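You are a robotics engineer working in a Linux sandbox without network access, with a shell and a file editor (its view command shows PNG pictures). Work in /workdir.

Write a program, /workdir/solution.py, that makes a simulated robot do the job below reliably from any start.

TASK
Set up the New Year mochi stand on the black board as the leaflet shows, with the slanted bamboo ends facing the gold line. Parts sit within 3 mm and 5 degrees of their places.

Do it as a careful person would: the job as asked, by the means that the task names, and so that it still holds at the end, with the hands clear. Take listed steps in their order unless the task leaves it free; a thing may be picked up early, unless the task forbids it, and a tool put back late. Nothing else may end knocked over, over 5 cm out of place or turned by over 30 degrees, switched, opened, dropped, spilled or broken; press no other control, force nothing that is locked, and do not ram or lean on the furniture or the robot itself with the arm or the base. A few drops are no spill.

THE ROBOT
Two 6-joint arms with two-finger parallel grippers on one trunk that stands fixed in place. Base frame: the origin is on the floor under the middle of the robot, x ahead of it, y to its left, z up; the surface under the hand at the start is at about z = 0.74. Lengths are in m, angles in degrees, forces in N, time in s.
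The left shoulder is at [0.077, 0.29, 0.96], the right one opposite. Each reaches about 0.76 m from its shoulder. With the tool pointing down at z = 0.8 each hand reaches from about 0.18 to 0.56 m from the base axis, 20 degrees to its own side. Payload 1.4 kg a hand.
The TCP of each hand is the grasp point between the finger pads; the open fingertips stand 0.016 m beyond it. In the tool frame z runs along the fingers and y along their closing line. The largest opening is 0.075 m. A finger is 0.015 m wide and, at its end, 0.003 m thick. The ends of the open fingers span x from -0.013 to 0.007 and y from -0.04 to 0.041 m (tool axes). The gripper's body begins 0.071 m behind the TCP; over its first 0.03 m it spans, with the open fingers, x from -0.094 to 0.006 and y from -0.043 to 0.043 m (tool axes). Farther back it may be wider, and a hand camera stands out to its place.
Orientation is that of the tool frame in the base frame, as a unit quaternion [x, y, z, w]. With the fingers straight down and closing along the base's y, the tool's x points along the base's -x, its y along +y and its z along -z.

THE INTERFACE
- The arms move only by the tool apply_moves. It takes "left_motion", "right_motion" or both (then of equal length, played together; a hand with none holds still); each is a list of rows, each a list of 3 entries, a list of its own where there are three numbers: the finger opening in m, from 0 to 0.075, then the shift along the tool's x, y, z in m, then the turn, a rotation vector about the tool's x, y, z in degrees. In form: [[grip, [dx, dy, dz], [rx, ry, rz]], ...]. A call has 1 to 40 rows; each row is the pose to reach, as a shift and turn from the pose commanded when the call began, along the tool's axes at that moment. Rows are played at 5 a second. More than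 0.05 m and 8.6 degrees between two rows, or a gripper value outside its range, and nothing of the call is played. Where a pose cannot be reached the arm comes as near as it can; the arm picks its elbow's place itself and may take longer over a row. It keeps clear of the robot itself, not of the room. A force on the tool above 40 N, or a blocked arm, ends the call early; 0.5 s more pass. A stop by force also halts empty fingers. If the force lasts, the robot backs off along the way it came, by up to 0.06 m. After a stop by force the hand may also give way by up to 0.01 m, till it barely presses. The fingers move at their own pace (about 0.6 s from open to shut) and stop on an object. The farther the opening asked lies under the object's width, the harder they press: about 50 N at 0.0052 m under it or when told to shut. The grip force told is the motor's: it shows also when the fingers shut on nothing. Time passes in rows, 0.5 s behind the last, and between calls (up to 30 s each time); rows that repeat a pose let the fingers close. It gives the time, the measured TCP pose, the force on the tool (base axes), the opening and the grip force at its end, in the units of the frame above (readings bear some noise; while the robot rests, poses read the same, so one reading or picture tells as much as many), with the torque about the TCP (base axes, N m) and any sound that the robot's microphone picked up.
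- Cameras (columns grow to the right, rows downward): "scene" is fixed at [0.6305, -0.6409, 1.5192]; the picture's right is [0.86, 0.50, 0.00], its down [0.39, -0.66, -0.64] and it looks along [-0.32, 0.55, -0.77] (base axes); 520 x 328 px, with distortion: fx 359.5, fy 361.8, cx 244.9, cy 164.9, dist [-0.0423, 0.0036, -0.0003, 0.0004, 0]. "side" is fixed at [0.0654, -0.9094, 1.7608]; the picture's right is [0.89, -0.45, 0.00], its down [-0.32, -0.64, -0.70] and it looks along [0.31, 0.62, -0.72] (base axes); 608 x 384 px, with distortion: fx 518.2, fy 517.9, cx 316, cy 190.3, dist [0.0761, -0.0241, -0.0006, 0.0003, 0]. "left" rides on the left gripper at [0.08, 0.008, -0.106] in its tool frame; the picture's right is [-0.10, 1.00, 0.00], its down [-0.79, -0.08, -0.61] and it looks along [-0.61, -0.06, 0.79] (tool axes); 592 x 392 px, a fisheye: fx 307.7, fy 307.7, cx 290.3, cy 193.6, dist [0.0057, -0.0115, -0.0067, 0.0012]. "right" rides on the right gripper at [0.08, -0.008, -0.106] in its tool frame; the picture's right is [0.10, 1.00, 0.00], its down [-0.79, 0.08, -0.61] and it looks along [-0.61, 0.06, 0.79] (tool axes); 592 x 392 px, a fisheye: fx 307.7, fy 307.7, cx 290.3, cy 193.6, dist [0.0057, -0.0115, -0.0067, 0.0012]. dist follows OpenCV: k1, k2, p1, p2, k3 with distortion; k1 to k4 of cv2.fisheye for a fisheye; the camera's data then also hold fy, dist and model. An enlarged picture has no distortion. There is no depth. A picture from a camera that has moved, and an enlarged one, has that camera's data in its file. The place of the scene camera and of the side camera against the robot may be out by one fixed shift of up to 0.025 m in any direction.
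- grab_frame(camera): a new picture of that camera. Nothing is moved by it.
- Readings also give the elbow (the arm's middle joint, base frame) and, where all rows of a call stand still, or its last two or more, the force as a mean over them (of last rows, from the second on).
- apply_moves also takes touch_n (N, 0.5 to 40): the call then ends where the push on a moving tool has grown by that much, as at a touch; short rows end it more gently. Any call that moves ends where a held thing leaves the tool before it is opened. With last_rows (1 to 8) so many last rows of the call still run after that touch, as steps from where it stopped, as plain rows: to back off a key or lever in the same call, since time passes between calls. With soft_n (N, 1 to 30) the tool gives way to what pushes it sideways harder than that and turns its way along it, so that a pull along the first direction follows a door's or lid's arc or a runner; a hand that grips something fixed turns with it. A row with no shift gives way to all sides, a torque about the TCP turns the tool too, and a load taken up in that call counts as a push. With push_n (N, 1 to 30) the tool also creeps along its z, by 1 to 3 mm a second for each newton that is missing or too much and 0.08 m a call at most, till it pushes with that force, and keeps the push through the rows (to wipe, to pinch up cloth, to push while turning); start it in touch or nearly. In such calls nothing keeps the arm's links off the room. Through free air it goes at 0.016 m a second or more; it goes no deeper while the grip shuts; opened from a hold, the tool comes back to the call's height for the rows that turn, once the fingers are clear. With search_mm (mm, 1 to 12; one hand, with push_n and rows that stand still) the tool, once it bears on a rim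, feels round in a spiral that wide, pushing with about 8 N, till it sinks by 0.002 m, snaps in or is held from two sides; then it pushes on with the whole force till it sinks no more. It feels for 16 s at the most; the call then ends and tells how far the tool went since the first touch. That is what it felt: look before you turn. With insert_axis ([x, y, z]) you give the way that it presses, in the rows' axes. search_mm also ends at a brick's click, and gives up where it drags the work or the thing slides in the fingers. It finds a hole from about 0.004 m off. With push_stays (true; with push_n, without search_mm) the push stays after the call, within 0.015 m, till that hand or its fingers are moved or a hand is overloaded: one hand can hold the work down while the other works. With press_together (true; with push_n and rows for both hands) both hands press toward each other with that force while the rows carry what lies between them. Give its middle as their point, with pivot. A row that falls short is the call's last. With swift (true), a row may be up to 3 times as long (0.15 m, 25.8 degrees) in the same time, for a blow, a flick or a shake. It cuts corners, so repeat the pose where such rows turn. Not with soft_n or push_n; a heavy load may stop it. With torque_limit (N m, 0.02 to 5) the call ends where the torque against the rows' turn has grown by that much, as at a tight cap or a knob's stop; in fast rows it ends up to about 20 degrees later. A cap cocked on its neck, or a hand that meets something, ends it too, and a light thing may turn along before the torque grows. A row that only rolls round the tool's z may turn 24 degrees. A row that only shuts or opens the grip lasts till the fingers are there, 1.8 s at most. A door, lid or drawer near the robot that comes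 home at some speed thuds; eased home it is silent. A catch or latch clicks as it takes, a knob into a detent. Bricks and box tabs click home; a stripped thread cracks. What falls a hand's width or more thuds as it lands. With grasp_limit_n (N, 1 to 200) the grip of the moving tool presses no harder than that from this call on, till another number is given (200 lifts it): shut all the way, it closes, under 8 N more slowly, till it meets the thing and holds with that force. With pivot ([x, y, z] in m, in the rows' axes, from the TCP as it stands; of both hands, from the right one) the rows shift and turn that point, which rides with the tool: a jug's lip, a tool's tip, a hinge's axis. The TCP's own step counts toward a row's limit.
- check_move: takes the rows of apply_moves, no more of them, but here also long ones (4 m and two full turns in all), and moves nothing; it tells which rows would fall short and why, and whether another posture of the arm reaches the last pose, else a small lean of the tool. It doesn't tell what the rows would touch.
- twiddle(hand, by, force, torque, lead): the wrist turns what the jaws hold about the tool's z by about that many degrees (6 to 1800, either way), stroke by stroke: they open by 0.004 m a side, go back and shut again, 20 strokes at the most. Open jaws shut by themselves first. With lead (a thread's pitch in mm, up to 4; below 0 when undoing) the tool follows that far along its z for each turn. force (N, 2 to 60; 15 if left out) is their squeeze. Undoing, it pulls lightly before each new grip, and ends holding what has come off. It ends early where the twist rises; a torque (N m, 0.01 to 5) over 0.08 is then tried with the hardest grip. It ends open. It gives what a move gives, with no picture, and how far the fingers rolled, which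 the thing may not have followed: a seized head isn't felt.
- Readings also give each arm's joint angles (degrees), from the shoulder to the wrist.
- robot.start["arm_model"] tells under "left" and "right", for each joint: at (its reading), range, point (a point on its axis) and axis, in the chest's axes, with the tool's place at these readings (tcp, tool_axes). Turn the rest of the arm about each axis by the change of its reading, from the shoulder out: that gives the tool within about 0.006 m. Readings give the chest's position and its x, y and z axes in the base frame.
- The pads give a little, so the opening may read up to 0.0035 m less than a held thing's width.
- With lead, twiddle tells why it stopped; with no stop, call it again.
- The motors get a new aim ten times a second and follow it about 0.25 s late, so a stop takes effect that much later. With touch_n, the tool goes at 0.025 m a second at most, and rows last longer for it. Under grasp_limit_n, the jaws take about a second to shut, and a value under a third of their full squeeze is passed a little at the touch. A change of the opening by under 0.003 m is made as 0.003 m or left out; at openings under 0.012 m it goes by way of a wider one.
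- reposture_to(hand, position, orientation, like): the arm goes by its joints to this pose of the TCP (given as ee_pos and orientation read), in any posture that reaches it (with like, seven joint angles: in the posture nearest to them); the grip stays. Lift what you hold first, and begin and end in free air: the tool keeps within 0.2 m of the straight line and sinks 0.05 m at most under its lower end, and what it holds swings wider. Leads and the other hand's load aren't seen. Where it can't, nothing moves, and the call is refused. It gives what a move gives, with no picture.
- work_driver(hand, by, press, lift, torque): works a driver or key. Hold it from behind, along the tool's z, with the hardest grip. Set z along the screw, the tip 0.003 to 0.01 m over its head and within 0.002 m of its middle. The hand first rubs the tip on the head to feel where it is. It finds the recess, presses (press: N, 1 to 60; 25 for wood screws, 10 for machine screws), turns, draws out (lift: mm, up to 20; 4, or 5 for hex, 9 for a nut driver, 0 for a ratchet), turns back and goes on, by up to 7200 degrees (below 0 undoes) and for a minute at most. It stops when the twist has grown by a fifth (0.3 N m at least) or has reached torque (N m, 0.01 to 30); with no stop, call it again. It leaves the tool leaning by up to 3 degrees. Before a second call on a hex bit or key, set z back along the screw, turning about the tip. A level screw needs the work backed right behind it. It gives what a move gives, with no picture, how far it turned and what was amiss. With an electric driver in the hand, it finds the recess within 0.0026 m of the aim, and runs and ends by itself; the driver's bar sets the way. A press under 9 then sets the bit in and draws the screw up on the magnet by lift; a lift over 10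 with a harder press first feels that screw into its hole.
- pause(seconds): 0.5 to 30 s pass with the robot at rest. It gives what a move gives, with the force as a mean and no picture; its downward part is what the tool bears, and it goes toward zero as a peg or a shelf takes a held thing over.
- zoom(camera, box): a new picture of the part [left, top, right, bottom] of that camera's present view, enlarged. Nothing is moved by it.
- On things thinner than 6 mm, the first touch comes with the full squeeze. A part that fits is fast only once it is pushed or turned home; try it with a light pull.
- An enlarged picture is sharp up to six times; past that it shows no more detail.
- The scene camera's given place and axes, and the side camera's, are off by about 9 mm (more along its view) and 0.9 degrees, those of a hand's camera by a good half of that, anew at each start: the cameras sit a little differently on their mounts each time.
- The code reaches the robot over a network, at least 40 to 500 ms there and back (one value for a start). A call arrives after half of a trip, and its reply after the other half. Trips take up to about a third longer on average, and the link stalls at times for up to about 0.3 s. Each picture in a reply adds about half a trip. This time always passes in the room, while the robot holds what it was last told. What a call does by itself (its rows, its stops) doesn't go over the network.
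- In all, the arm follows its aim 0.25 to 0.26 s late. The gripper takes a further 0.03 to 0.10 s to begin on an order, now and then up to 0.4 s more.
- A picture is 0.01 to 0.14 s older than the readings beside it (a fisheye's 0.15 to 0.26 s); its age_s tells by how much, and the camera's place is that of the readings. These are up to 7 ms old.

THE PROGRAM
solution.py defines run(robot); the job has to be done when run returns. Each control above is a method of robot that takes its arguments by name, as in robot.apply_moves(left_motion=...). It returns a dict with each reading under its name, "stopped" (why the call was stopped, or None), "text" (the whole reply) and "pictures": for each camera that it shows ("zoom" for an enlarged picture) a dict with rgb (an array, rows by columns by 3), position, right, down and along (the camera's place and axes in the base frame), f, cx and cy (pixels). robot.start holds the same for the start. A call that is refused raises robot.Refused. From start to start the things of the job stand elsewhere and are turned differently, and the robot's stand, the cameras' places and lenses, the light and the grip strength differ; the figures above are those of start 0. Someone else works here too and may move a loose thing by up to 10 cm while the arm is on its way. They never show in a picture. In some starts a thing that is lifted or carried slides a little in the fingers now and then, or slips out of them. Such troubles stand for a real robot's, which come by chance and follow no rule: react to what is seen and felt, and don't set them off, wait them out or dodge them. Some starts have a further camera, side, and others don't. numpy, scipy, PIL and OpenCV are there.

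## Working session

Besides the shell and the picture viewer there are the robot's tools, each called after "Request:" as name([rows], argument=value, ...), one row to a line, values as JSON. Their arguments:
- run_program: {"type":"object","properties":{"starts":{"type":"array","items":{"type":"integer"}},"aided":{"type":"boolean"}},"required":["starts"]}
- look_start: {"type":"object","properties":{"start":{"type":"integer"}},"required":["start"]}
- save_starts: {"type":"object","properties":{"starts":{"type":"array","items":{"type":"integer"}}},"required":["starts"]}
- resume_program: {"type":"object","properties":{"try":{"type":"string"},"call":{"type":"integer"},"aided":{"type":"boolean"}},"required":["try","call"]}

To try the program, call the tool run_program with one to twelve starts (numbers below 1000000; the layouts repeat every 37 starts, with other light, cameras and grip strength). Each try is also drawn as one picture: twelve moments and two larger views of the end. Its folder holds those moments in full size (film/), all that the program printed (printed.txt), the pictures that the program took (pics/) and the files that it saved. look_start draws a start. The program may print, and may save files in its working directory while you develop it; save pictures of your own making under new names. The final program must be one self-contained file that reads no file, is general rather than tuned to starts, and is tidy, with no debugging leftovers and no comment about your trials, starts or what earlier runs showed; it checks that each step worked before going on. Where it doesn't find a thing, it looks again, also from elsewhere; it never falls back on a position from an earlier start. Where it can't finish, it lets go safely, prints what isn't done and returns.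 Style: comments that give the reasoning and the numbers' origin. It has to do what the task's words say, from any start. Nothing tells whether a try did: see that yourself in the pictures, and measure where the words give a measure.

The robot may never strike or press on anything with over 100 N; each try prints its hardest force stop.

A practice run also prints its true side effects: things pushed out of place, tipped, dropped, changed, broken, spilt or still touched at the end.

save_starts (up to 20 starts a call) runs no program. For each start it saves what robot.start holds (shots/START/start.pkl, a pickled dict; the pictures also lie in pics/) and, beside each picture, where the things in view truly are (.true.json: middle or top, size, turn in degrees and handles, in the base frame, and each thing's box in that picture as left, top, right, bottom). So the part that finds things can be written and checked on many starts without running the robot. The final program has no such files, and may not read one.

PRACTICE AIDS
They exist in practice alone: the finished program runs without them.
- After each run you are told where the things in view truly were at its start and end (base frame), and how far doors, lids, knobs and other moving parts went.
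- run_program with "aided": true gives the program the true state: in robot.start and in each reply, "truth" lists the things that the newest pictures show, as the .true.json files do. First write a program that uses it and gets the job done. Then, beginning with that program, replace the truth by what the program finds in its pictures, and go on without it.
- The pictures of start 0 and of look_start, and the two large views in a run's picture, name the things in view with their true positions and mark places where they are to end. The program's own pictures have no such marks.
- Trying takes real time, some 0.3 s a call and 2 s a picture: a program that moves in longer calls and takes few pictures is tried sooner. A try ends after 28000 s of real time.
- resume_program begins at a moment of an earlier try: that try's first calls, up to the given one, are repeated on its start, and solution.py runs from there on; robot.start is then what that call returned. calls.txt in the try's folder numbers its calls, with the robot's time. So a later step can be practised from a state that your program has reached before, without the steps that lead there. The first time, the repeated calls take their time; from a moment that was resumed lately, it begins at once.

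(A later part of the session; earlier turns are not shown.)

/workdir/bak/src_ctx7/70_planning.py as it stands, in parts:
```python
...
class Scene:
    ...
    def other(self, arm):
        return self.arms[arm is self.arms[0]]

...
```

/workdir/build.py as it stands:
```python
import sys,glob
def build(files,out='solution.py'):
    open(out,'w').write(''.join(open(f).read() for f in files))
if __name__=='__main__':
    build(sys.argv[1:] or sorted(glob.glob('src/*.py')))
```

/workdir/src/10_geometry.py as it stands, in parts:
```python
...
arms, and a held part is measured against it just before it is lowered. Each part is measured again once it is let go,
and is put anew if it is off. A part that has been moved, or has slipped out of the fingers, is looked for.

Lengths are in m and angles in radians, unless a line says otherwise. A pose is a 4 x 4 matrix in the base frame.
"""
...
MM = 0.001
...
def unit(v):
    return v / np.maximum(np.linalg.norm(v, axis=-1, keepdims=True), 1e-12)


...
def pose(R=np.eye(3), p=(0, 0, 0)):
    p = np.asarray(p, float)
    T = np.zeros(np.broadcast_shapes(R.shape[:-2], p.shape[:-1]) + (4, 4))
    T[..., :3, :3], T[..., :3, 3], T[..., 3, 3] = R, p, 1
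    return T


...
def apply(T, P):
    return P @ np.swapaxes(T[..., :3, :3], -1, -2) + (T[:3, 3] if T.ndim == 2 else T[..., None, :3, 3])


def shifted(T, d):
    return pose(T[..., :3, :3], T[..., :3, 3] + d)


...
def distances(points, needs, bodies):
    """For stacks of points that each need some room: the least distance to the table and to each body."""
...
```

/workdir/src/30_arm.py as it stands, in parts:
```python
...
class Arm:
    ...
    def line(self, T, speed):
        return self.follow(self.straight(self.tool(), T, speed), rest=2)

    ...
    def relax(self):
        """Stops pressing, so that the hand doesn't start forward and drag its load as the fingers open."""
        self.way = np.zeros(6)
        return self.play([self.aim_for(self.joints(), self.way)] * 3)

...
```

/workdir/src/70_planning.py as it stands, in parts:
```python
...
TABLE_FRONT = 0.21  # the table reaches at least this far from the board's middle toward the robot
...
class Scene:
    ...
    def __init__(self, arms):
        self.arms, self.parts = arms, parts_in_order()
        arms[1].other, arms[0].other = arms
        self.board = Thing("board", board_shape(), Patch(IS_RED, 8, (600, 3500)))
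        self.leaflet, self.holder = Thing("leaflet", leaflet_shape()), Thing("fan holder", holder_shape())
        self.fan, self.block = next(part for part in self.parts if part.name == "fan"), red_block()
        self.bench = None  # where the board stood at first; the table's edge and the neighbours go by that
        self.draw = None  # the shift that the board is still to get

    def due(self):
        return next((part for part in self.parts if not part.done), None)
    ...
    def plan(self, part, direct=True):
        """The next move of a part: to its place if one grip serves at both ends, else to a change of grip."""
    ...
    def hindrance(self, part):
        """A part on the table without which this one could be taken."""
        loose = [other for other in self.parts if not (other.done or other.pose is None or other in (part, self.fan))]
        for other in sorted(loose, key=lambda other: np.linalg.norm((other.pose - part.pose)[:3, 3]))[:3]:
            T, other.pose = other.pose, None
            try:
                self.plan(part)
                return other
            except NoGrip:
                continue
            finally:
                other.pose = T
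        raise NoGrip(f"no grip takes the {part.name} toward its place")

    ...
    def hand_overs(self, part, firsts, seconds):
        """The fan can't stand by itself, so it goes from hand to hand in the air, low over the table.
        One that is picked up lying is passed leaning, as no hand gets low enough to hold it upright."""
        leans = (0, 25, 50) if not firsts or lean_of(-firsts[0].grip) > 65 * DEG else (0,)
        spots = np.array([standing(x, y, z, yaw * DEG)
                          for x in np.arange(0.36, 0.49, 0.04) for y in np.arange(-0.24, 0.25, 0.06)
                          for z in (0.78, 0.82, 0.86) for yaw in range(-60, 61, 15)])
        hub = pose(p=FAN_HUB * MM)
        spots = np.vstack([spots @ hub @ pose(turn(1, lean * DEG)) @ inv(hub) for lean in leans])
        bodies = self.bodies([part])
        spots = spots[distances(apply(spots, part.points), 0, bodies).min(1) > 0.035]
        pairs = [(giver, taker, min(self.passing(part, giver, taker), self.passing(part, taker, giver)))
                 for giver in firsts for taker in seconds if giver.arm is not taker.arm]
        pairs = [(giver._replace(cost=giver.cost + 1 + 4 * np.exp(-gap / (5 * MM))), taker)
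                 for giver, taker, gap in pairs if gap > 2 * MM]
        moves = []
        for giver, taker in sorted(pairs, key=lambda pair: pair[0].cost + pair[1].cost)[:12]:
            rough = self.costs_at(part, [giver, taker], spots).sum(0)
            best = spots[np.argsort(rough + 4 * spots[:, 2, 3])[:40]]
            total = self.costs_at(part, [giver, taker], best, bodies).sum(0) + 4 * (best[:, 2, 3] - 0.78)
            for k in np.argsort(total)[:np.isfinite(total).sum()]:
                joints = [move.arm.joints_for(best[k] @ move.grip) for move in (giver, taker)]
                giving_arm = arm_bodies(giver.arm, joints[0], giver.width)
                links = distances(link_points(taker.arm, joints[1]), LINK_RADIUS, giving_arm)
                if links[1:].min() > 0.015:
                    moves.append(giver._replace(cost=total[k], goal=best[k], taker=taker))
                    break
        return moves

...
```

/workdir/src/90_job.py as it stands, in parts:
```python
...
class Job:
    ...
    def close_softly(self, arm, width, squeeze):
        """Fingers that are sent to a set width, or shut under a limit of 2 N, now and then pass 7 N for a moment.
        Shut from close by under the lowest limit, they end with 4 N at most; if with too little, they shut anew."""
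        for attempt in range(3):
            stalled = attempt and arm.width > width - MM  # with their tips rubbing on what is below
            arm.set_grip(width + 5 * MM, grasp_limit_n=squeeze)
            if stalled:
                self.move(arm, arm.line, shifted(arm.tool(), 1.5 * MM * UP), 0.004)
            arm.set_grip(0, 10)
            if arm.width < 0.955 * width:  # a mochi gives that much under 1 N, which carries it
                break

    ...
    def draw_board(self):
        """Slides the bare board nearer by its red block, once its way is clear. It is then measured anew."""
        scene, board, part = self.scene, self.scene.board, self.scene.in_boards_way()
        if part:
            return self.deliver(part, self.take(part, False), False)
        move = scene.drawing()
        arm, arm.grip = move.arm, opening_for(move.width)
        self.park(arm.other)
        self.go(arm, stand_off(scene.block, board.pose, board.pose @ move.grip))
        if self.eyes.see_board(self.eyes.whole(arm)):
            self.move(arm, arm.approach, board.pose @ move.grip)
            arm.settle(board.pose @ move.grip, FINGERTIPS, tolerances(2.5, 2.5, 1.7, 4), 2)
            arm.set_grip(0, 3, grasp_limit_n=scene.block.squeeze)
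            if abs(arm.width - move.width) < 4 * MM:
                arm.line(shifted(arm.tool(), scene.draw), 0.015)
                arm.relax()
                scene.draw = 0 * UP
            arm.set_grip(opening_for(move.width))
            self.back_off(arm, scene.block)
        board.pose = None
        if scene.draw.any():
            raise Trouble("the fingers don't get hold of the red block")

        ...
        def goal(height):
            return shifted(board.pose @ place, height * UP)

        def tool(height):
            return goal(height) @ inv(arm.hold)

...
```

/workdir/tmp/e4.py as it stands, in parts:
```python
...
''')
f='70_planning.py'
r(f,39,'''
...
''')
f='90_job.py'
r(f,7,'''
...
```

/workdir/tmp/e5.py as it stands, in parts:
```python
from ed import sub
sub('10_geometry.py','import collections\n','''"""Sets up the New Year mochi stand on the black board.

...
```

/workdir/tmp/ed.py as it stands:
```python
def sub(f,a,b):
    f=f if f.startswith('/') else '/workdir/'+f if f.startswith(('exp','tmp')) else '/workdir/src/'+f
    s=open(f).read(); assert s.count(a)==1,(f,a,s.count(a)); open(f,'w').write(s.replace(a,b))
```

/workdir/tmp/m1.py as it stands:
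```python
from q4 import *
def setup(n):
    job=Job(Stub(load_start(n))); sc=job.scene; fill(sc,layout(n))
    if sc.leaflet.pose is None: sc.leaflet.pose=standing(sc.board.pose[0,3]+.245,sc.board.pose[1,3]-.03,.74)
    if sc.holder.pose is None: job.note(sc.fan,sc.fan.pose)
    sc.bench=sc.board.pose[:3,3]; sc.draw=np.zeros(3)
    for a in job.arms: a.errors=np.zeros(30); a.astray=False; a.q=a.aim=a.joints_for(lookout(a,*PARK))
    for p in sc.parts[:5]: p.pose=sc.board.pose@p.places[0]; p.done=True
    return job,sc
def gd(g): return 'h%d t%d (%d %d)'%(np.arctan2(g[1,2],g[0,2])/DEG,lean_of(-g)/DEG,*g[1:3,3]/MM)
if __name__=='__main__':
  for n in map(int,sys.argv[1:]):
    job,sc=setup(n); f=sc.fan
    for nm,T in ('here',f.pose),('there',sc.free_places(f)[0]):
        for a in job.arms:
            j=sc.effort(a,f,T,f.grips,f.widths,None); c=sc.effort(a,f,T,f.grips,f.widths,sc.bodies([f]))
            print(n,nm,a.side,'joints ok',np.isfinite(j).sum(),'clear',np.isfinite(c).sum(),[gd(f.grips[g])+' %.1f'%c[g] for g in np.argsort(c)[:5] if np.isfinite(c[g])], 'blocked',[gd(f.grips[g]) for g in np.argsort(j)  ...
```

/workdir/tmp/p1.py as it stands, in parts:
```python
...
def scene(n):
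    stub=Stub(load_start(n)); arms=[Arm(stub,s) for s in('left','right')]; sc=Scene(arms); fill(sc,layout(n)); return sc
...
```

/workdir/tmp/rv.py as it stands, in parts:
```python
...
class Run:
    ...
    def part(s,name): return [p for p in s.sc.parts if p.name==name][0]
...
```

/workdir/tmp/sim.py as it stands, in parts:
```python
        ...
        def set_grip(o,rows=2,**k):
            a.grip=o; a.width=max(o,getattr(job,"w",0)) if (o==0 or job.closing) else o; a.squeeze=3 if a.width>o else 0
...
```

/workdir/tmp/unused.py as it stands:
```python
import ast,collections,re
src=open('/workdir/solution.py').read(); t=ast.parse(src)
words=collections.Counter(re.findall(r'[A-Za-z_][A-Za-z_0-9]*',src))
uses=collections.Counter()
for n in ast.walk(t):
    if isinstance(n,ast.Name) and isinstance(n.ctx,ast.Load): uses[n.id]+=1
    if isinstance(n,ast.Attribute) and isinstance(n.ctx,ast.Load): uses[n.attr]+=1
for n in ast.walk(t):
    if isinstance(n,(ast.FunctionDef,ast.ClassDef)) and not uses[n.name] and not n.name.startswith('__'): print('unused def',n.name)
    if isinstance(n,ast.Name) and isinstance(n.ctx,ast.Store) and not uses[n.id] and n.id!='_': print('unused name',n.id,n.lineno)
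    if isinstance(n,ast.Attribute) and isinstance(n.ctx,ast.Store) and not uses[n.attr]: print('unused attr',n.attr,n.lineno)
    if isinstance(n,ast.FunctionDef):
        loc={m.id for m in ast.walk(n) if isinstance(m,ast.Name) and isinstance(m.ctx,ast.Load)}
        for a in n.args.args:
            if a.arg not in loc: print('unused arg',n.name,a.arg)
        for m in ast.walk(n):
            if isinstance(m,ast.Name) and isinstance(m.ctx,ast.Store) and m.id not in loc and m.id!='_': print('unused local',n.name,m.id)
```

```bash
cd /workdir && export PYTHONPATH=$PYTHONPATH:/workdir/tmp && python3 - <<'E'
from ed import sub
sub('90_job.py','''                arm.line(shifted(arm.tool(), scene.draw), 0.015)
                arm.relax()
''','''                goal = aim = shifted(arm.tool(), scene.draw)
                for _ in range(3):  # the board's friction holds the soft arm back by some 15 mm
                    stopped = arm.line(aim, 0.015)
                    short = (goal - arm.tool())[:3, 3] * (1, 1, 0)
                    if stopped or short @ unit(scene.draw) < 4 * MM:
                        break
                    aim = shifted(aim, 0.7 * short)
                arm.relax()
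''')
sub('90_job.py','''        for attempt in range(3):
            stalled = attempt and arm.width > width - MM  # with their tips rubbing on what is below
            arm.set_grip(width + 5 * MM, grasp_limit_n=squeeze)
''','''        for attempt, gap in enumerate((5, 6, 4, 5)):
            stalled = attempt and arm.width > width - MM  # with their tips rubbing on what is below
            arm.set_grip(width + gap * MM, grasp_limit_n=squeeze)
''')
sub('90_job.py','''            if arm.width < 0.955 * width:  # a mochi gives that much under 1 N, which carries it
''','''            if arm.width < 0.92 * width:  # sunk in that far, they keep hold even if the dome slides down a little
''')
sub('70_planning.py','''                          for x in np.arange(0.36, 0.49, 0.04) for y in np.arange(-0.24, 0.25, 0.06)
''','''                          for x in np.arange(0.36, 0.53, 0.04) for y in np.arange(-0.24, 0.25, 0.06)
''')
sub('70_planning.py','''        spots = spots[distances(apply(spots, part.points), 0, bodies).min(1) > 0.035]
''','''        spots = spots[distances(apply(spots, part.points), 0, bodies).min(1) > 0.035]
        spots = spots[spots[:, 0, 3] > self.bench[0] - TABLE_FRONT + 0.04]  # should it slip, it falls on the table
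''')
sub('70_planning.py','''        loose = [other for other in self.parts if not (other.done or other.pose is None or other in (part, self.fan))]
''','''        loose = [other for other in self.parts if other not in (part, self.fan) and self.set_aside.count(other) < 2
                 and not other.done and other.pose is not None]
''')
sub('70_planning.py','''                self.plan(part)
                return other
''','''                self.plan(part)
                self.set_aside.append(other)
                return other
''')
sub('70_planning.py','''        self.draw = None  # the shift that the board is still to get
''','''        self.draw = None  # the shift that the board is still to get
        self.set_aside = []  # the parts that have been moved out of another's way
''')
sub('10_geometry.py','''and is put anew if it is off. A part that has been moved, or has slipped out of the fingers, is looked for.
''','''and is put anew if it is off. A part that has been moved, or has slipped out of the fingers, is looked for.
A board whose slot is at the end of the arms' reach is first drawn 4 cm nearer.
''')
E
python3 build.py src/*.py exp/hook.py; awk 'length>120' src/*.py; cat > tmp/m3.py <<'E'
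from m1 import *
out=[]
for n in map(int,sys.argv[1:]):
    job,sc=setup(n)
    if sc.board.pose[0,3]>.55 and n!=36:
        for t in (sc.board,*sc.parts[:5]): t.pose=shifted(t.pose,(-.038,-.014 if sc.board.pose[1,3]>0 else .014,0))
    try: m=sc.plan(sc.fan); out.append('%d: %.1f%s'%(n,m.cost,'H%.2f'%m.goal[0,3] if m.taker else ''))
    except NoGrip: out.append('%d: none'%n)
print(' | '.join(out))
E
(timeout 70 python3 tmp/sim.py 27 | sed -E 's/ \| W[0-9/]+//g' | cut -c1-420 & timeout 70 python3 tmp/m3.py 1 2 5 6 11 12 15 17 18 20 21 22 23 24 28 32 35; wait)
```

```text
27 0 29s/335s fanHr 4.4 | fanHr 2.9 | fanHr 3.2 | fanHr 2.9 | ped*r 1.4 | DRAWN [-43.   0.   0.] | pedl 0.2 | disl 0.2 | larr 0.8 | smar 0.6 | orar 0.6 | fanHr 2.9 | fanl 0.5 | posl 0.5 | pos*r 1.8 | posr 0.5 OK
1: 2.8H0.52 | 2: 2.9H0.48 | 5: 3.6H0.48 | 6: 3.0H0.44 | 11: 2.8H0.48 | 12: 2.9H0.52 | 15: 2.7 | 17: 2.9H0.44 | 18: 0.6 | 20: 4.3H0.52 | 21: 2.8H0.48 | 22: 3.0H0.48 | 23: 2.5 | 24: 2.9H0.48 | 28: 3.0H0.48 | 32: none | 35: 4.3H0.48
```

```bash
cd /workdir && export PYTHONPATH=$PYTHONPATH:/workdir/tmp && python3 - <<'E'
from ed import sub
sub('70_planning.py','np.arange(0.36, 0.53, 0.04)','np.arange(0.36, 0.49, 0.04)')
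E
python3 build.py src/*.py exp/hook.py; (timeout 60 python3 tmp/m3.py 1 5 12 20 & timeout 60 python3 tmp/m3.py 27 28 35; wait); python3 build.py && python3 -m py_compile solution.py && python3 tmp/unused.py; awk 'length>120' solution.py; grep -c "_log\|pickle" solution.py; cp solution.py bak/final_b.py; rm -rf bak/src_b; cp -r src bak/src_b
```

```text
27: 3.1H0.48 | 28: 3.0H0.48 | 35: 4.3H0.48
1: 3.0H0.48 | 5: 3.6H0.48 | 12: 3.0H0.48 | 20: 4.3H0.48
unused def run
0
```

Request:
run_program(starts=[400,401,402,403,404,405,406,407,408,409])

```text
start 400: the program ran to its end; ended at 445 s after 185 calls; force stops 0; side effects: none; picture: runs/061_start400/film.png
truly, at the start (base frame, m): wooden pedestal middle [0.31, 0.018, 0.764], turned -30.0 degrees; offering dish middle [0.503, 0.451, 0.753], turned -123.0 degrees; large round mochi middle [0.338, -0.125, 0.751], turned -30.0 degrees; small round mochi middle [0.317, -0.225, 0.749], turned -71.0 degrees; little orange middle [0.704, -0.166, 0.752], turned -14.0 degrees; paper fan middle [0.545, -0.115, 0.827], turned -89.0 degrees; bamboo posy middle [0.37, 0.298, 0.791], turned 150.0 degrees; bamboo posy middle [0.425, -0.147, 0.791], turned 163.0 degrees; teacup lid middle [0.32, -0.54, 0.755], turned 90.0 degrees; lacquer board middle [0.458, 0.105, 0.756], turned -90.0 degrees; blue teacup middle [0.29, -0.65, 0.773], turned 90.0 degrees; wooden saucer middle [0.42, -0.63, 0.748], turned 90.0 degrees; stone holder middle [0.546, -0.115, 0.757], turned -89.0 degrees; mochi stand leaflet middle [0.722, 0.101, 0.873], turned -91.0 degrees
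truly, at the end (base frame, m): wooden pedestal middle [0.452, 0.105, 0.786], turned 0.0 degrees; offering dish middle [0.451, 0.105, 0.815], turned -180.0 degrees; large round mochi middle [0.452, 0.104, 0.825], turned -8.0 degrees; small round mochi middle [0.452, 0.105, 0.846], turned 21.0 degrees; little orange middle [0.704, -0.166, 0.752], turned -14.0 degrees; paper fan middle [0.545, -0.115, 0.827], turned -89.0 degrees; bamboo posy middle [0.37, 0.298, 0.791], turned 150.0 degrees; bamboo posy middle [0.425, -0.147, 0.791], turned 163.0 degrees; blue teacup middle [0.29, -0.65, 0.773], turned 90.0 degrees; teacup lid middle [0.32, -0.54, 0.755], turned 90.0 degrees; wooden saucer middle [0.42, -0.63, 0.748], turned 90.0 degrees; thumb nut middle [0.352, 0.735, 0.749], turned 90.0 degrees; wooden pusher middle [0.442, 0.715, 0.768], turned 90.0 degrees; thumb nut middle [0.352, 0.815, 0.749], turned 90.0 degrees; wooden pusher middle [0.442, 0.8, 0.768], turned 90.0 degrees
not in its place: orange, fan, posy, posy; not finished: no grip takes the orange toward its place

start 401: the program ran to its end; ended at 583 s after 348 calls; force stops 0; side effects: none; picture: runs/061_start401/film.png
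truly, at the start (base frame, m): wooden pedestal middle [0.433, 0.337, 0.764], turned -144.0 degrees; offering dish middle [0.394, 0.462, 0.753], turned -96.0 degrees; large round mochi middle [0.42, -0.233, 0.751], turned -97.0 degrees; small round mochi middle [0.317, 0.077, 0.749], turned 105.0 degrees; little orange middle [0.301, 0.161, 0.752], turned 33.0 degrees; paper fan middle [0.45, -0.123, 0.827], turned -74.0 degrees; bamboo posy middle [0.315, 0.325, 0.791], turned 41.0 degrees; bamboo posy middle [0.37, -0.083, 0.791], turned -23.0 degrees; stone holder middle [0.451, -0.123, 0.757], turned -74.0 degrees; lacquer board middle [0.458, 0.105, 0.756], turned -90.0 degrees; mochi stand leaflet middle [0.724, 0.226, 0.873], turned -84.0 degrees
truly, at the end (base frame, m): wooden pedestal middle [0.452, 0.105, 0.786], turned -90.0 degrees; offering dish middle [0.451, 0.106, 0.815], turned -90.0 degrees; large round mochi middle [0.452, 0.105, 0.825], turned -99.0 degrees; small round mochi middle [0.452, 0.105, 0.846], turned 155.0 degrees; little orange middle [0.452, 0.105, 0.868], turned -91.0 degrees; paper fan middle [0.518, 0.106, 0.825], turned -91.0 degrees; bamboo posy middle [0.452, 0.006, 0.806], turned -90.0 degrees; bamboo posy middle [0.451, 0.203, 0.806], turned -89.0 degrees; teacup lid middle [0.32, -0.54, 0.755], turned 90.0 degrees; blue teacup middle [0.29, -0.65, 0.773], turned 90.0 degrees; wooden saucer middle [0.42, -0.63, 0.748], turned 90.0 degrees; thumb nut middle [0.352, 0.735, 0.749], turned 90.0 degrees; wooden pusher middle [0.442, 0.715, 0.768], turned 90.0 degrees; thumb nut middle [0.352, 0.815, 0.749], turned 90.0 degrees; wooden pusher middle [0.442, 0.8, 0.768], turned 90.0 degrees
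The mochi stand is set up.

start 402: the program ran to its end; ended at 762 s after 445 calls; force stops 0; side effects: none; picture: runs/061_start402/film.png
truly, at the start (base frame, m): wooden pedestal middle [0.565, 0.145, 0.764], turned 147.0 degrees; offering dish middle [0.685, 0.295, 0.753], turned -116.0 degrees; large round mochi middle [0.536, -0.421, 0.751], turned 13.0 degrees; small round mochi middle [0.426, -0.34, 0.749], turned -140.0 degrees; little orange middle [0.469, -0.223, 0.752], turned -40.0 degrees; paper fan middle [0.648, -0.37, 0.827], turned -86.0 degrees; bamboo posy middle [0.437, 0.086, 0.791], turned -171.0 degrees; bamboo posy middle [0.522, -0.347, 0.791], turned -163.0 degrees; thumb nut middle [0.502, 0.535, 0.749], turned 90.0 degrees; thumb nut middle [0.502, 0.615, 0.749], turned 90.0 degrees; wooden pusher middle [0.592, 0.515, 0.768], turned 90.0 degrees; teacup lid middle [0.47, -0.74, 0.755], turned 90.0 degrees; wooden pusher middle [0.592, 0.6, 0.768], turned 90.0 degrees; blue teacup middle [0.44, -0.85, 0.773], turned 90.0 degrees
truly, at the end (base frame, m): wooden pedestal middle [0.561, -0.096, 0.786], turned 179.0 degrees; offering dish middle [0.561, -0.096, 0.815], turned 179.0 degrees; large round mochi middle [0.561, -0.097, 0.825], turned -41.0 degrees; small round mochi middle [0.561, -0.095, 0.846], turned -87.0 degrees; little orange middle [0.562, -0.095, 0.868], turned -90.0 degrees; paper fan middle [0.627, -0.097, 0.825], turned -91.0 degrees; bamboo posy middle [0.56, -0.195, 0.806], turned -91.0 degrees; bamboo posy middle [0.561, 0.003, 0.806], turned -91.0 degrees; thumb nut middle [0.502, 0.535, 0.749], turned 90.0 degrees; thumb nut middle [0.502, 0.615, 0.749], turned 90.0 degrees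; teacup lid middle [0.47, -0.74, 0.755], turned 90.0 degrees; wooden pusher middle [0.592, 0.515, 0.768], turned 90.0 degrees; wooden pusher middle [0.592, 0.6, 0.768], turned 90.0 degrees
The mochi stand is set up.

start 403: the program ran to its end; ended at 782 s after 417 calls; force stops 0; side effects: none; picture: runs/061_start403/film.png
truly, at the start (base frame, m): wooden pedestal middle [0.379, 0.389, 0.764], turned -72.0 degrees; offering dish middle [0.58, 0.262, 0.753], turned 133.0 degrees; large round mochi middle [0.641, -0.383, 0.751], turned 156.0 degrees; small round mochi middle [0.377, -0.201, 0.749], turned -86.0 degrees; little orange middle [0.376, -0.041, 0.752], turned -32.0 degrees; paper fan middle [0.52, -0.337, 0.827], turned -72.0 degrees; bamboo posy middle [0.378, 0.205, 0.791], turned 74.0 degrees; bamboo posy middle [0.39, -0.406, 0.791], turned 171.0 degrees; lacquer board middle [0.508, -0.045, 0.756], turned -90.0 degrees; teacup lid middle [0.37, -0.69, 0.755], turned 90.0 degrees; stone holder middle [0.521, -0.336, 0.757], turned -72.0 degrees; blue teacup middle [0.34, -0.8, 0.773], turned 90.0 degrees
truly, at the end (base frame, m): wooden pedestal middle [0.502, -0.045, 0.786], turned -90.0 degrees; offering dish middle [0.501, -0.045, 0.815], turned 90.0 degrees; large round mochi middle [0.501, -0.045, 0.825], turned 117.0 degrees; small round mochi middle [0.501, -0.044, 0.846], turned -31.0 degrees; little orange middle [0.501, -0.045, 0.868], turned -89.0 degrees; paper fan middle [0.568, -0.045, 0.825], turned -90.0 degrees; bamboo posy middle [0.502, 0.053, 0.806], turned -89.0 degrees; bamboo posy middle [0.501, -0.144, 0.806], turned -90.0 degrees; teacup lid middle [0.37, -0.69, 0.755], turned 90.0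 degrees; wooden pusher middle [0.492, 0.565, 0.768], turned 90.0 degrees; blue teacup middle [0.34, -0.8, 0.773], turned 90.0 degrees; stone holder middle [0.519, -0.336, 0.757], turned -73.0 degrees; wooden saucer middle [0.47, -0.78, 0.748], turned 90.0 degrees
The mochi stand is set up.

start 404: the program ran to its end; ended at 709 s after 379 calls; force stops 0; side effects: none; picture: runs/061_start404/film.png
truly, at the start (base frame, m): wooden pedestal middle [0.375, 0.317, 0.764], turned 56.0 degrees; offering dish middle [0.513, 0.207, 0.753], turned -29.0 degrees; large round mochi middle [0.588, -0.325, 0.751], turned 118.0 degrees; small round mochi middle [0.349, -0.331, 0.749], turned 178.0 degrees; little orange middle [0.368, -0.005, 0.752], turned 144.0 degrees; paper fan middle [0.487, -0.256, 0.827], turned -66.0 degrees; bamboo posy middle [0.379, 0.205, 0.791], turned -155.0 degrees; bamboo posy middle [0.363, -0.081, 0.791], turned 5.0 degrees; stone holder middle [0.488, -0.255, 0.757], turned -66.0 degrees; lacquer board middle [0.508, -0.045, 0.756], turned -90.0 degrees; mochi stand leaflet middle [0.721, -0.011, 0.873], turned -88.0 degrees
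truly, at the end (base frame, m): wooden pedestal middle [0.502, -0.044, 0.786], turned 0.0 degrees; offering dish middle [0.502, -0.044, 0.815], turned 0.0 degrees; large round mochi middle [0.503, -0.045, 0.825], turned 70.0 degrees; small round mochi middle [0.502, -0.046, 0.846], turned -126.0 degrees; little orange middle [0.503, -0.046, 0.868], turned -90.0 degrees; paper fan middle [0.568, -0.045, 0.825], turned -88.0 degrees; bamboo posy middle [0.502, 0.053, 0.806], turned -89.0 degrees; bamboo posy middle [0.501, -0.143, 0.806], turned -90.0 degrees; thumb nut middle [0.402, 0.585, 0.749], turned 90.0 degrees; teacup lid middle [0.37, -0.69, 0.755], turned 90.0 degrees; thumb nut middle [0.402, 0.665, 0.749], turned 90.0 degrees; wooden pusher middle [0.492, 0.565, 0.768], turned 90.0 degrees; wooden pusher middle [0.492, 0.65, 0.768], turned 90.0 degrees; blue teacup middle [0.34, -0.8, 0.773], turned 90.0 degrees; wooden pusher middle [0.572, 0.615, 0.768], turned 90.0 degrees; wooden saucer middle [0.47, -0.78, 0.748], turned 90.0 degrees
The mochi stand is set up.

start 405: the program ran to its end; ended at 737 s after 371 calls; force stops 0; side effects: none; picture: runs/061_start405/film.png
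truly, at the start (base frame, m): wooden pedestal middle [0.504, 0.293, 0.764], turned -59.0 degrees; offering dish middle [0.5, 0.448, 0.753], turned 6.0 degrees; large round mochi middle [0.328, -0.198, 0.751], turned 169.0 degrees; small round mochi middle [0.33, -0.363, 0.749], turned -162.0 degrees; little orange middle [0.317, 0.081, 0.752], turned -90.0 degrees; paper fan middle [0.619, -0.22, 0.827], turned -83.0 degrees; bamboo posy middle [0.293, 0.391, 0.791], turned 143.0 degrees; bamboo posy middle [0.412, -0.245, 0.791], turned 67.0 degrees; lacquer board middle [0.458, 0.055, 0.756], turned -90.0 degrees; thumb nut middle [0.352, 0.685, 0.749], turned 90.0 degrees; wooden pusher middle [0.442, 0.665, 0.768], turned 90.0 degrees; thumb nut middle [0.352, 0.765, 0.749], turned 90.0 degrees; wooden pusher middle [0.442, 0.75, 0.768], turned 90.0 degrees; wooden pusher middle [0.522, 0.715, 0.768], turned 90.0 degrees
truly, at the end (base frame, m): wooden pedestal middle [0.452, 0.055, 0.786], turned -90.0 degrees; offering dish middle [0.451, 0.055, 0.815], turned 0.0 degrees; large round mochi middle [0.453, 0.056, 0.825], turned -140.0 degrees; small round mochi middle [0.453, 0.056, 0.846], turned -53.0 degrees; little orange middle [0.452, 0.055, 0.868], turned -92.0 degrees; paper fan middle [0.519, 0.056, 0.825], turned -90.0 degrees; bamboo posy middle [0.452, 0.154, 0.806], turned -90.0 degrees; bamboo posy middle [0.452, -0.044, 0.806], turned -88.0 degrees; teacup lid middle [0.32, -0.59, 0.755], turned 90.0 degrees; blue teacup middle [0.29, -0.7, 0.773], turned 90.0 degrees; wooden saucer middle [0.42, -0.68, 0.748], turned 90.0 degrees; thumb nut middle [0.352, 0.765, 0.749], turned 90.0 degrees; wooden pusher middle [0.442, 0.75, 0.768],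 turned 90.0 degrees; wooden pusher middle [0.522, 0.715, 0.768], turned 90.0 degrees
The mochi stand is set up.

start 406: the program ran to its end; ended at 507 s after 296 calls; force stops 0; side effects: none; picture: runs/061_start406/film.png
truly, at the start (base frame, m): wooden pedestal middle [0.409, 0.222, 0.764], turned 28.0 degrees; offering dish middle [0.593, 0.434, 0.753], turned 91.0 degrees; large round mochi middle [0.507, -0.132, 0.751], turned 99.0 degrees; small round mochi middle [0.409, 0.001, 0.749], turned -132.0 degrees; little orange middle [0.382, -0.15, 0.752], turned 63.0 degrees; paper fan middle [0.604, -0.161, 0.827], turned -116.0 degrees; bamboo posy middle [0.432, 0.342, 0.791], turned 143.0 degrees; bamboo posy middle [0.431, -0.213, 0.791], turned 164.0 degrees; teacup lid middle [0.42, -0.59, 0.755], turned 90.0 degrees; blue teacup middle [0.39, -0.7, 0.773], turned 90.0 degrees; lacquer board middle [0.558, 0.055, 0.756], turned -90.0 degrees; wooden saucer middle [0.52, -0.68, 0.748], turned 90.0 degrees
truly, at the end (base frame, m): wooden pedestal middle [0.552, 0.055, 0.786], turned 0.0 degrees; offering dish middle [0.551, 0.055, 0.815], turned 90.0 degrees; large round mochi middle [0.553, 0.055, 0.825], turned 132.0 degrees; small round mochi middle [0.552, 0.055, 0.846], turned -148.0 degrees; little orange middle [0.551, 0.055, 0.868], turned -86.0 degrees; paper fan middle [0.618, 0.055, 0.825], turned -90.0 degrees; bamboo posy middle [0.552, 0.153, 0.806], turned -90.0 degrees; bamboo posy middle [0.552, -0.042, 0.806], turned -90.0 degrees; teacup lid middle [0.42, -0.59, 0.755], turned 90.0 degrees; blue teacup middle [0.39, -0.7, 0.773], turned 90.0 degrees; thumb nut middle [0.452, 0.685, 0.749],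 turned 90.0 degrees; wooden saucer middle [0.52, -0.68, 0.748], turned 90.0 degrees; thumb nut middle [0.452, 0.765, 0.749], turned 90.0 degrees; wooden pusher middle [0.542, 0.665, 0.768], turned 90.0 degrees
The mochi stand is set up.

start 407: the program ran to its end; ended at 507 s after 291 calls; force stops 0; side effects: none; picture: runs/061_start407/film.png
truly, at the start (base frame, m): wooden pedestal middle [0.487, 0.238, 0.764], turned 9.0 degrees; offering dish middle [0.378, 0.134, 0.753], turned -95.0 degrees; large round mochi middle [0.345, -0.281, 0.751], turned -64.0 degrees; small round mochi middle [0.45, -0.319, 0.749], turned 103.0 degrees; little orange middle [0.328, -0.056, 0.752], turned 90.0 degrees; paper fan middle [0.547, -0.341, 0.827], turned -122.0 degrees; bamboo posy middle [0.321, 0.301, 0.791], turned -132.0 degrees; bamboo posy middle [0.348, -0.434, 0.791], turned -126.0 degrees; lacquer board middle [0.458, -0.095, 0.756], turned -90.0 degrees; wooden pusher middle [0.442, 0.515, 0.768], turned 90.0 degrees; thumb nut middle [0.352, 0.535, 0.749], turned 90.0 degrees
truly, at the end (base frame, m): wooden pedestal middle [0.452, -0.094, 0.786], turned 90.0 degrees; offering dish middle [0.451, -0.094, 0.815], turned -180.0 degrees; large round mochi middle [0.45, -0.093, 0.825], turned -115.0 degrees; small round mochi middle [0.453, -0.094, 0.846], turned 141.0 degrees; little orange middle [0.453, -0.094, 0.868], turned -90.0 degrees; paper fan middle [0.519, -0.094, 0.825], turned -90.0 degrees; bamboo posy middle [0.452, 0.002, 0.806], turned -90.0 degrees; bamboo posy middle [0.452, -0.194, 0.806], turned -90.0 degrees; wooden pusher middle [0.442, 0.515, 0.768], turned 90.0 degrees; teacup lid middle [0.32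, -0.74, 0.755], turned 90.0 degrees; wooden pusher middle [0.522, 0.565, 0.768], turned 90.0 degrees; blue teacup middle [0.29, -0.85, 0.773], turned 90.0 degrees; stone holder middle [0.548, -0.341, 0.757], turned -122.0 degrees; wooden saucer middle [0.42, -0.83, 0.748], turned 90.0 degrees
The mochi stand is set up.

start 408: the program ran to its end; ended at 622 s after 373 calls; force stops 0; side effects: none; picture: runs/061_start408/film.png
truly, at the start (base frame, m): wooden pedestal middle [0.379, 0.03, 0.764], turned 28.0 degrees; offering dish middle [0.535, 0.331, 0.753], turned 95.0 degrees; large round mochi middle [0.506, -0.322, 0.751], turned -127.0 degrees; small round mochi middle [0.472, -0.138, 0.749], turned -167.0 degrees; little orange middle [0.35, 0.127, 0.752], turned 64.0 degrees; paper fan middle [0.583, -0.207, 0.827], turned -90.0 degrees; bamboo posy middle [0.408, 0.388, 0.791], turned 28.0 degrees; bamboo posy middle [0.377, -0.094, 0.791], turned -167.0 degrees; teacup lid middle [0.37, -0.59, 0.755], turned 90.0 degrees; lacquer board middle [0.508, 0.055, 0.756], turned -90.0 degrees; blue teacup middle [0.34, -0.7, 0.773], turned 90.0 degrees; wooden saucer middle [0.47, -0.68, 0.748], turned 90.0 degrees; stone holder middle [0.584, -0.207, 0.757], turned -90.0 degrees
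truly, at the end (base frame, m): wooden pedestal middle [0.502, 0.055, 0.786], turned 0.0 degrees; offering dish middle [0.501, 0.056, 0.815], turned 0.0 degrees; large round mochi middle [0.501, 0.055, 0.825], turned -164.0 degrees; small round mochi middle [0.502, 0.055, 0.846], turned -146.0 degrees; little orange middle [0.503, 0.054, 0.868], turned -89.0 degrees; paper fan middle [0.566, 0.055, 0.825], turned -90.0 degrees; bamboo posy middle [0.501, 0.153, 0.806], turned -89.0 degrees; bamboo posy middle [0.502, -0.044, 0.806], turned -90.0 degrees; teacup lid middle [0.37, -0.59, 0.755], turned 90.0 degrees; blue teacup middle [0.34, -0.7, 0.773], turned 90.0 degrees; thumb nut middle [0.402, 0.685, 0.749], turned 90.0 degrees; wooden pusher middle [0.492, 0.665, 0.768], turned 90.0 degrees; thumb nut middle [0.402, 0.765, 0.749], turned 90.0 degrees; wooden saucer middle [0.47, -0.68, 0.748], turned 90.0 degrees; wooden pusher middle [0.492, 0.75, 0.768], turned 90.0 degrees
The mochi stand is set up.

start 409: the program ran to its end; ended at 653 s after 392 calls; force stops 0; side effects: none; picture: runs/061_start409/film.png
truly, at the start (base frame, m): wooden pedestal middle [0.414, 0.216, 0.764], turned 93.0 degrees; offering dish middle [0.543, 0.242, 0.753], turned 86.0 degrees; large round mochi middle [0.354, -0.107, 0.751], turned -61.0 degrees; small round mochi middle [0.388, -0.354, 0.749], turned 46.0 degrees; little orange middle [0.363, 0.053, 0.752], turned -117.0 degrees; paper fan middle [0.526, -0.325, 0.827], turned -96.0 degrees; bamboo posy middle [0.5, 0.365, 0.791], turned 110.0 degrees; bamboo posy middle [0.467, -0.446, 0.791], turned 104.0 degrees; stone holder middle [0.528, -0.325, 0.757], turned -96.0 degrees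; thumb nut middle [0.402, 0.585, 0.749], turned 90.0 degrees; teacup lid middle [0.37, -0.69, 0.755], turned 90.0 degrees; thumb nut middle [0.402, 0.665, 0.749], turned 90.0 degrees; wooden pusher middle [0.492, 0.565, 0.768], turned 90.0 degrees; blue teacup middle [0.34, -0.8, 0.773], turned 90.0 degrees
truly, at the end (base frame, m): wooden pedestal middle [0.502, -0.045, 0.786], turned 90.0 degrees; offering dish middle [0.501, -0.044, 0.815], turned 0.0 degrees; large round mochi middle [0.502, -0.045, 0.825], turned -91.0 degrees; small round mochi middle [0.502, -0.045, 0.846], turned 45.0 degrees; little orange middle [0.502, -0.043, 0.868], turned -89.0 degrees; paper fan middle [0.568, -0.045, 0.825], turned -90.0 degrees; bamboo posy middle [0.501, 0.054, 0.806], turned -91.0 degrees; bamboo posy middle [0.502, -0.144, 0.806], turned -91.0 degrees; teacup lid middle [0.37, -0.69, 0.755], turned 90.0 degrees; blue teacup middle [0.34, -0.8, 0.773], turned 90.0 degrees; wooden saucer middle [0.47, -0.78, 0.748], turned 90.0 degrees; stone holder middle [0.527, -0.325, 0.757], turned -97.0 degrees
The mochi stand is set up.
```

```bash
cd /workdir && cmp solution.py bak/final_b.py && echo "same as tested build" && python3 -m py_compile solution.py && wc -l solution.py && grep -nE "open\(|pickle|np\.load|imread|imwrite|truth" solution.py | head; ls -dt */ | head -20
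```

```text
same as tested build
2349 solution.py
__pycache__/
runs/
bak/
tmp/
shots/
exp/
src/
pics/
start0/
```

```bash
cd /workdir && ls -dt runs/* | head -14; d=$(ls -dt runs/* | head -1); ls $d | head -30; for p in $(find runs -path '*061*' -name printed.txt | sort); do echo "== $p"; cat $p | head -12; done
```

```text
runs/061_start403
runs/061_start402
runs/061_start404
runs/061_start405
runs/061_start408
runs/061_start409
runs/061_start401
runs/061_start407
runs/061_start406
runs/061_start400
runs/060_start20
runs/060_start27
runs/060_start24
runs/060_start29
calls.txt
film
film.png
pics
printed.txt
solution.py
== runs/061_start400/printed.txt
not in its place: orange, fan, posy, posy; not finished: no grip takes the orange toward its place
== runs/061_start401/printed.txt
The mochi stand is set up.
== runs/061_start402/printed.txt
The mochi stand is set up.
== runs/061_start403/printed.txt
The mochi stand is set up.
== runs/061_start404/printed.txt
The mochi stand is set up.
== runs/061_start405/printed.txt
The mochi stand is set up.
== runs/061_start406/printed.txt
The mochi stand is set up.
== runs/061_start407/printed.txt
The mochi stand is set up.
== runs/061_start408/printed.txt
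The mochi stand is set up.
== runs/061_start409/printed.txt
The mochi stand is set up.
```

View /workdir/runs/061_start407/film.png

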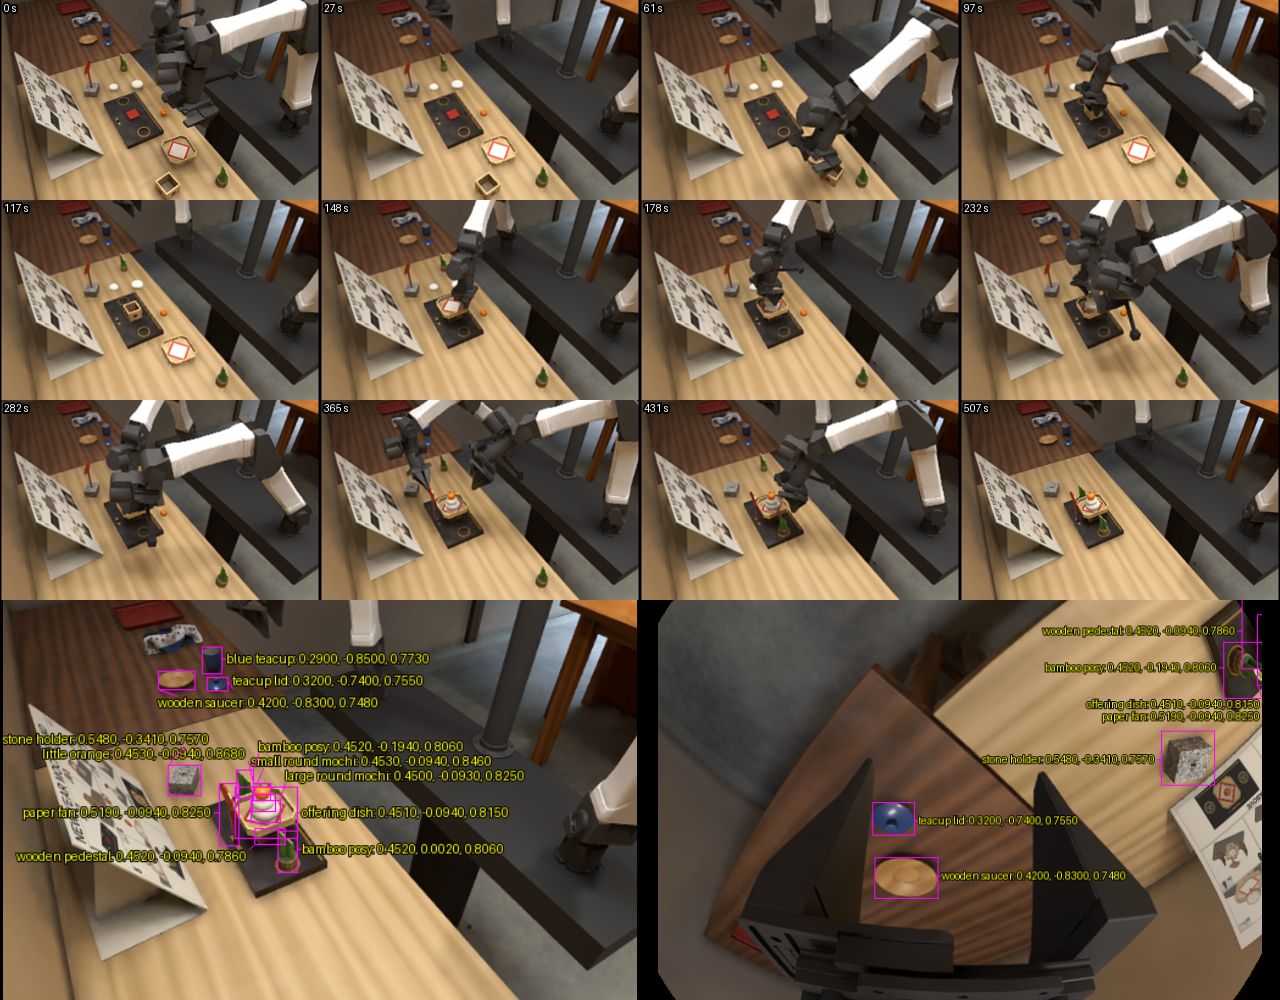

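View /workdir/runs/061_start400/film.png

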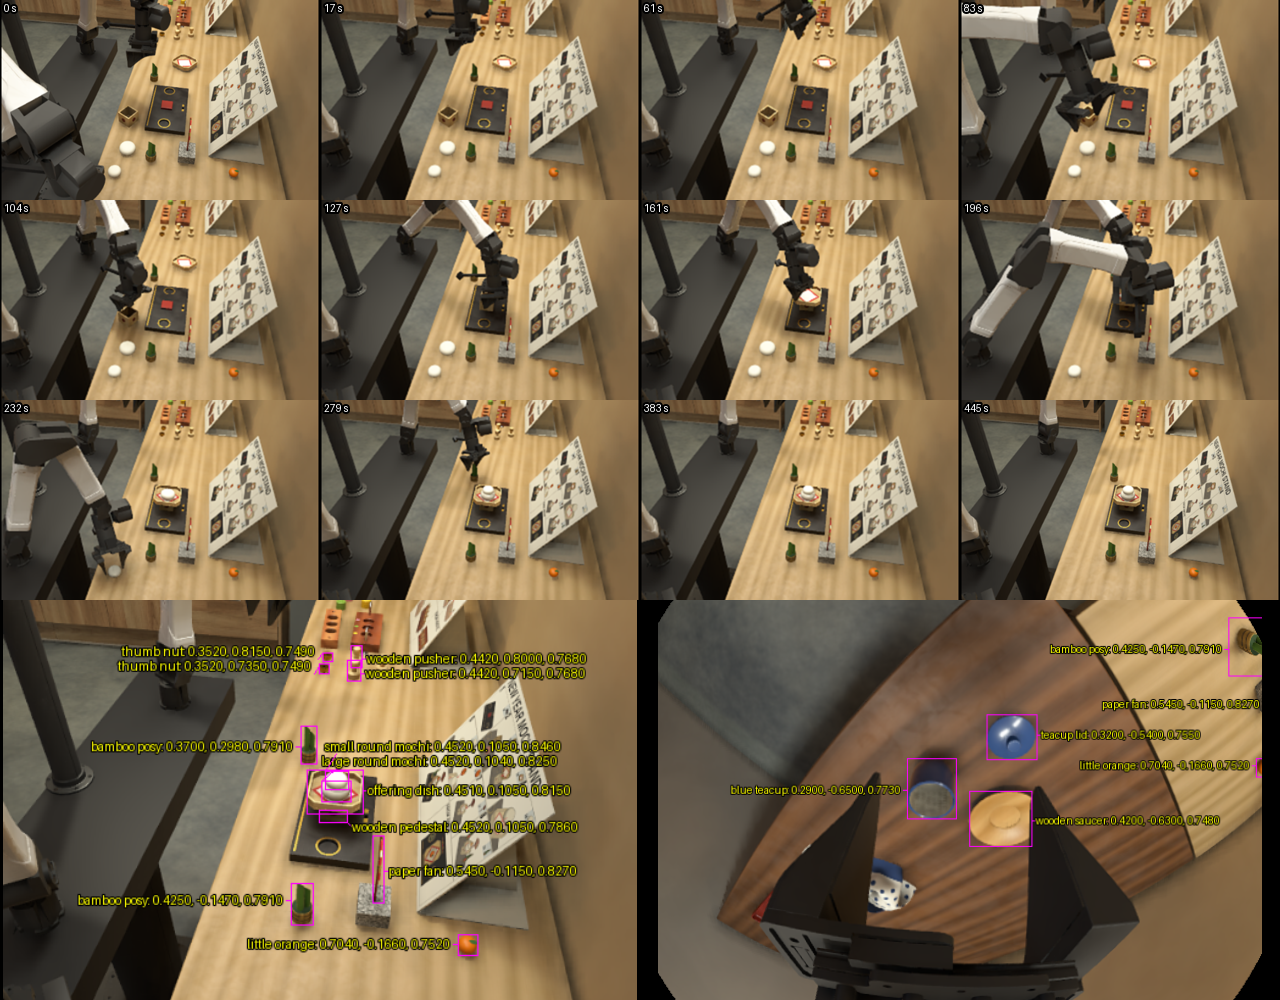

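```bash
cd /workdir && head -8 runs/061_start401/calls.txt | cut -c1-220; for s in 400 401 402 403 404 405 406 407 408 409; do f=runs/061_start$s/calls.txt; echo "$s calls=$(wc -l < $f) flagged=$(grep -ciE 'left the|slip|thud|fell|drop|lost' $f) same=$(cmp -s solution.py runs/061_start$s/solution.py && echo y || echo n)"; done; grep -hiE 'left the|slip|thud|fell|drop|lost' runs/061_start40*/calls.txt | cut -c1-200 | head -20
```

```text
1 1.6 s reposture_to
2 7.1 s apply_moves
3 8.0 s reposture_to
4 10.6 s apply_moves
5 10.8 s grab_frame
6 12.9 s apply_moves
7 13.1 s grab_frame
8 16.6 s apply_moves
400 calls=185 flagged=0 same=y
401 calls=348 flagged=0 same=y
402 calls=445 flagged=0 same=y
403 calls=417 flagged=0 same=y
404 calls=379 flagged=0 same=y
405 calls=371 flagged=0 same=y
406 calls=296 flagged=0 same=y
407 calls=291 flagged=0 same=y
408 calls=373 flagged=0 same=y
409 calls=392 flagged=0 same=y
```

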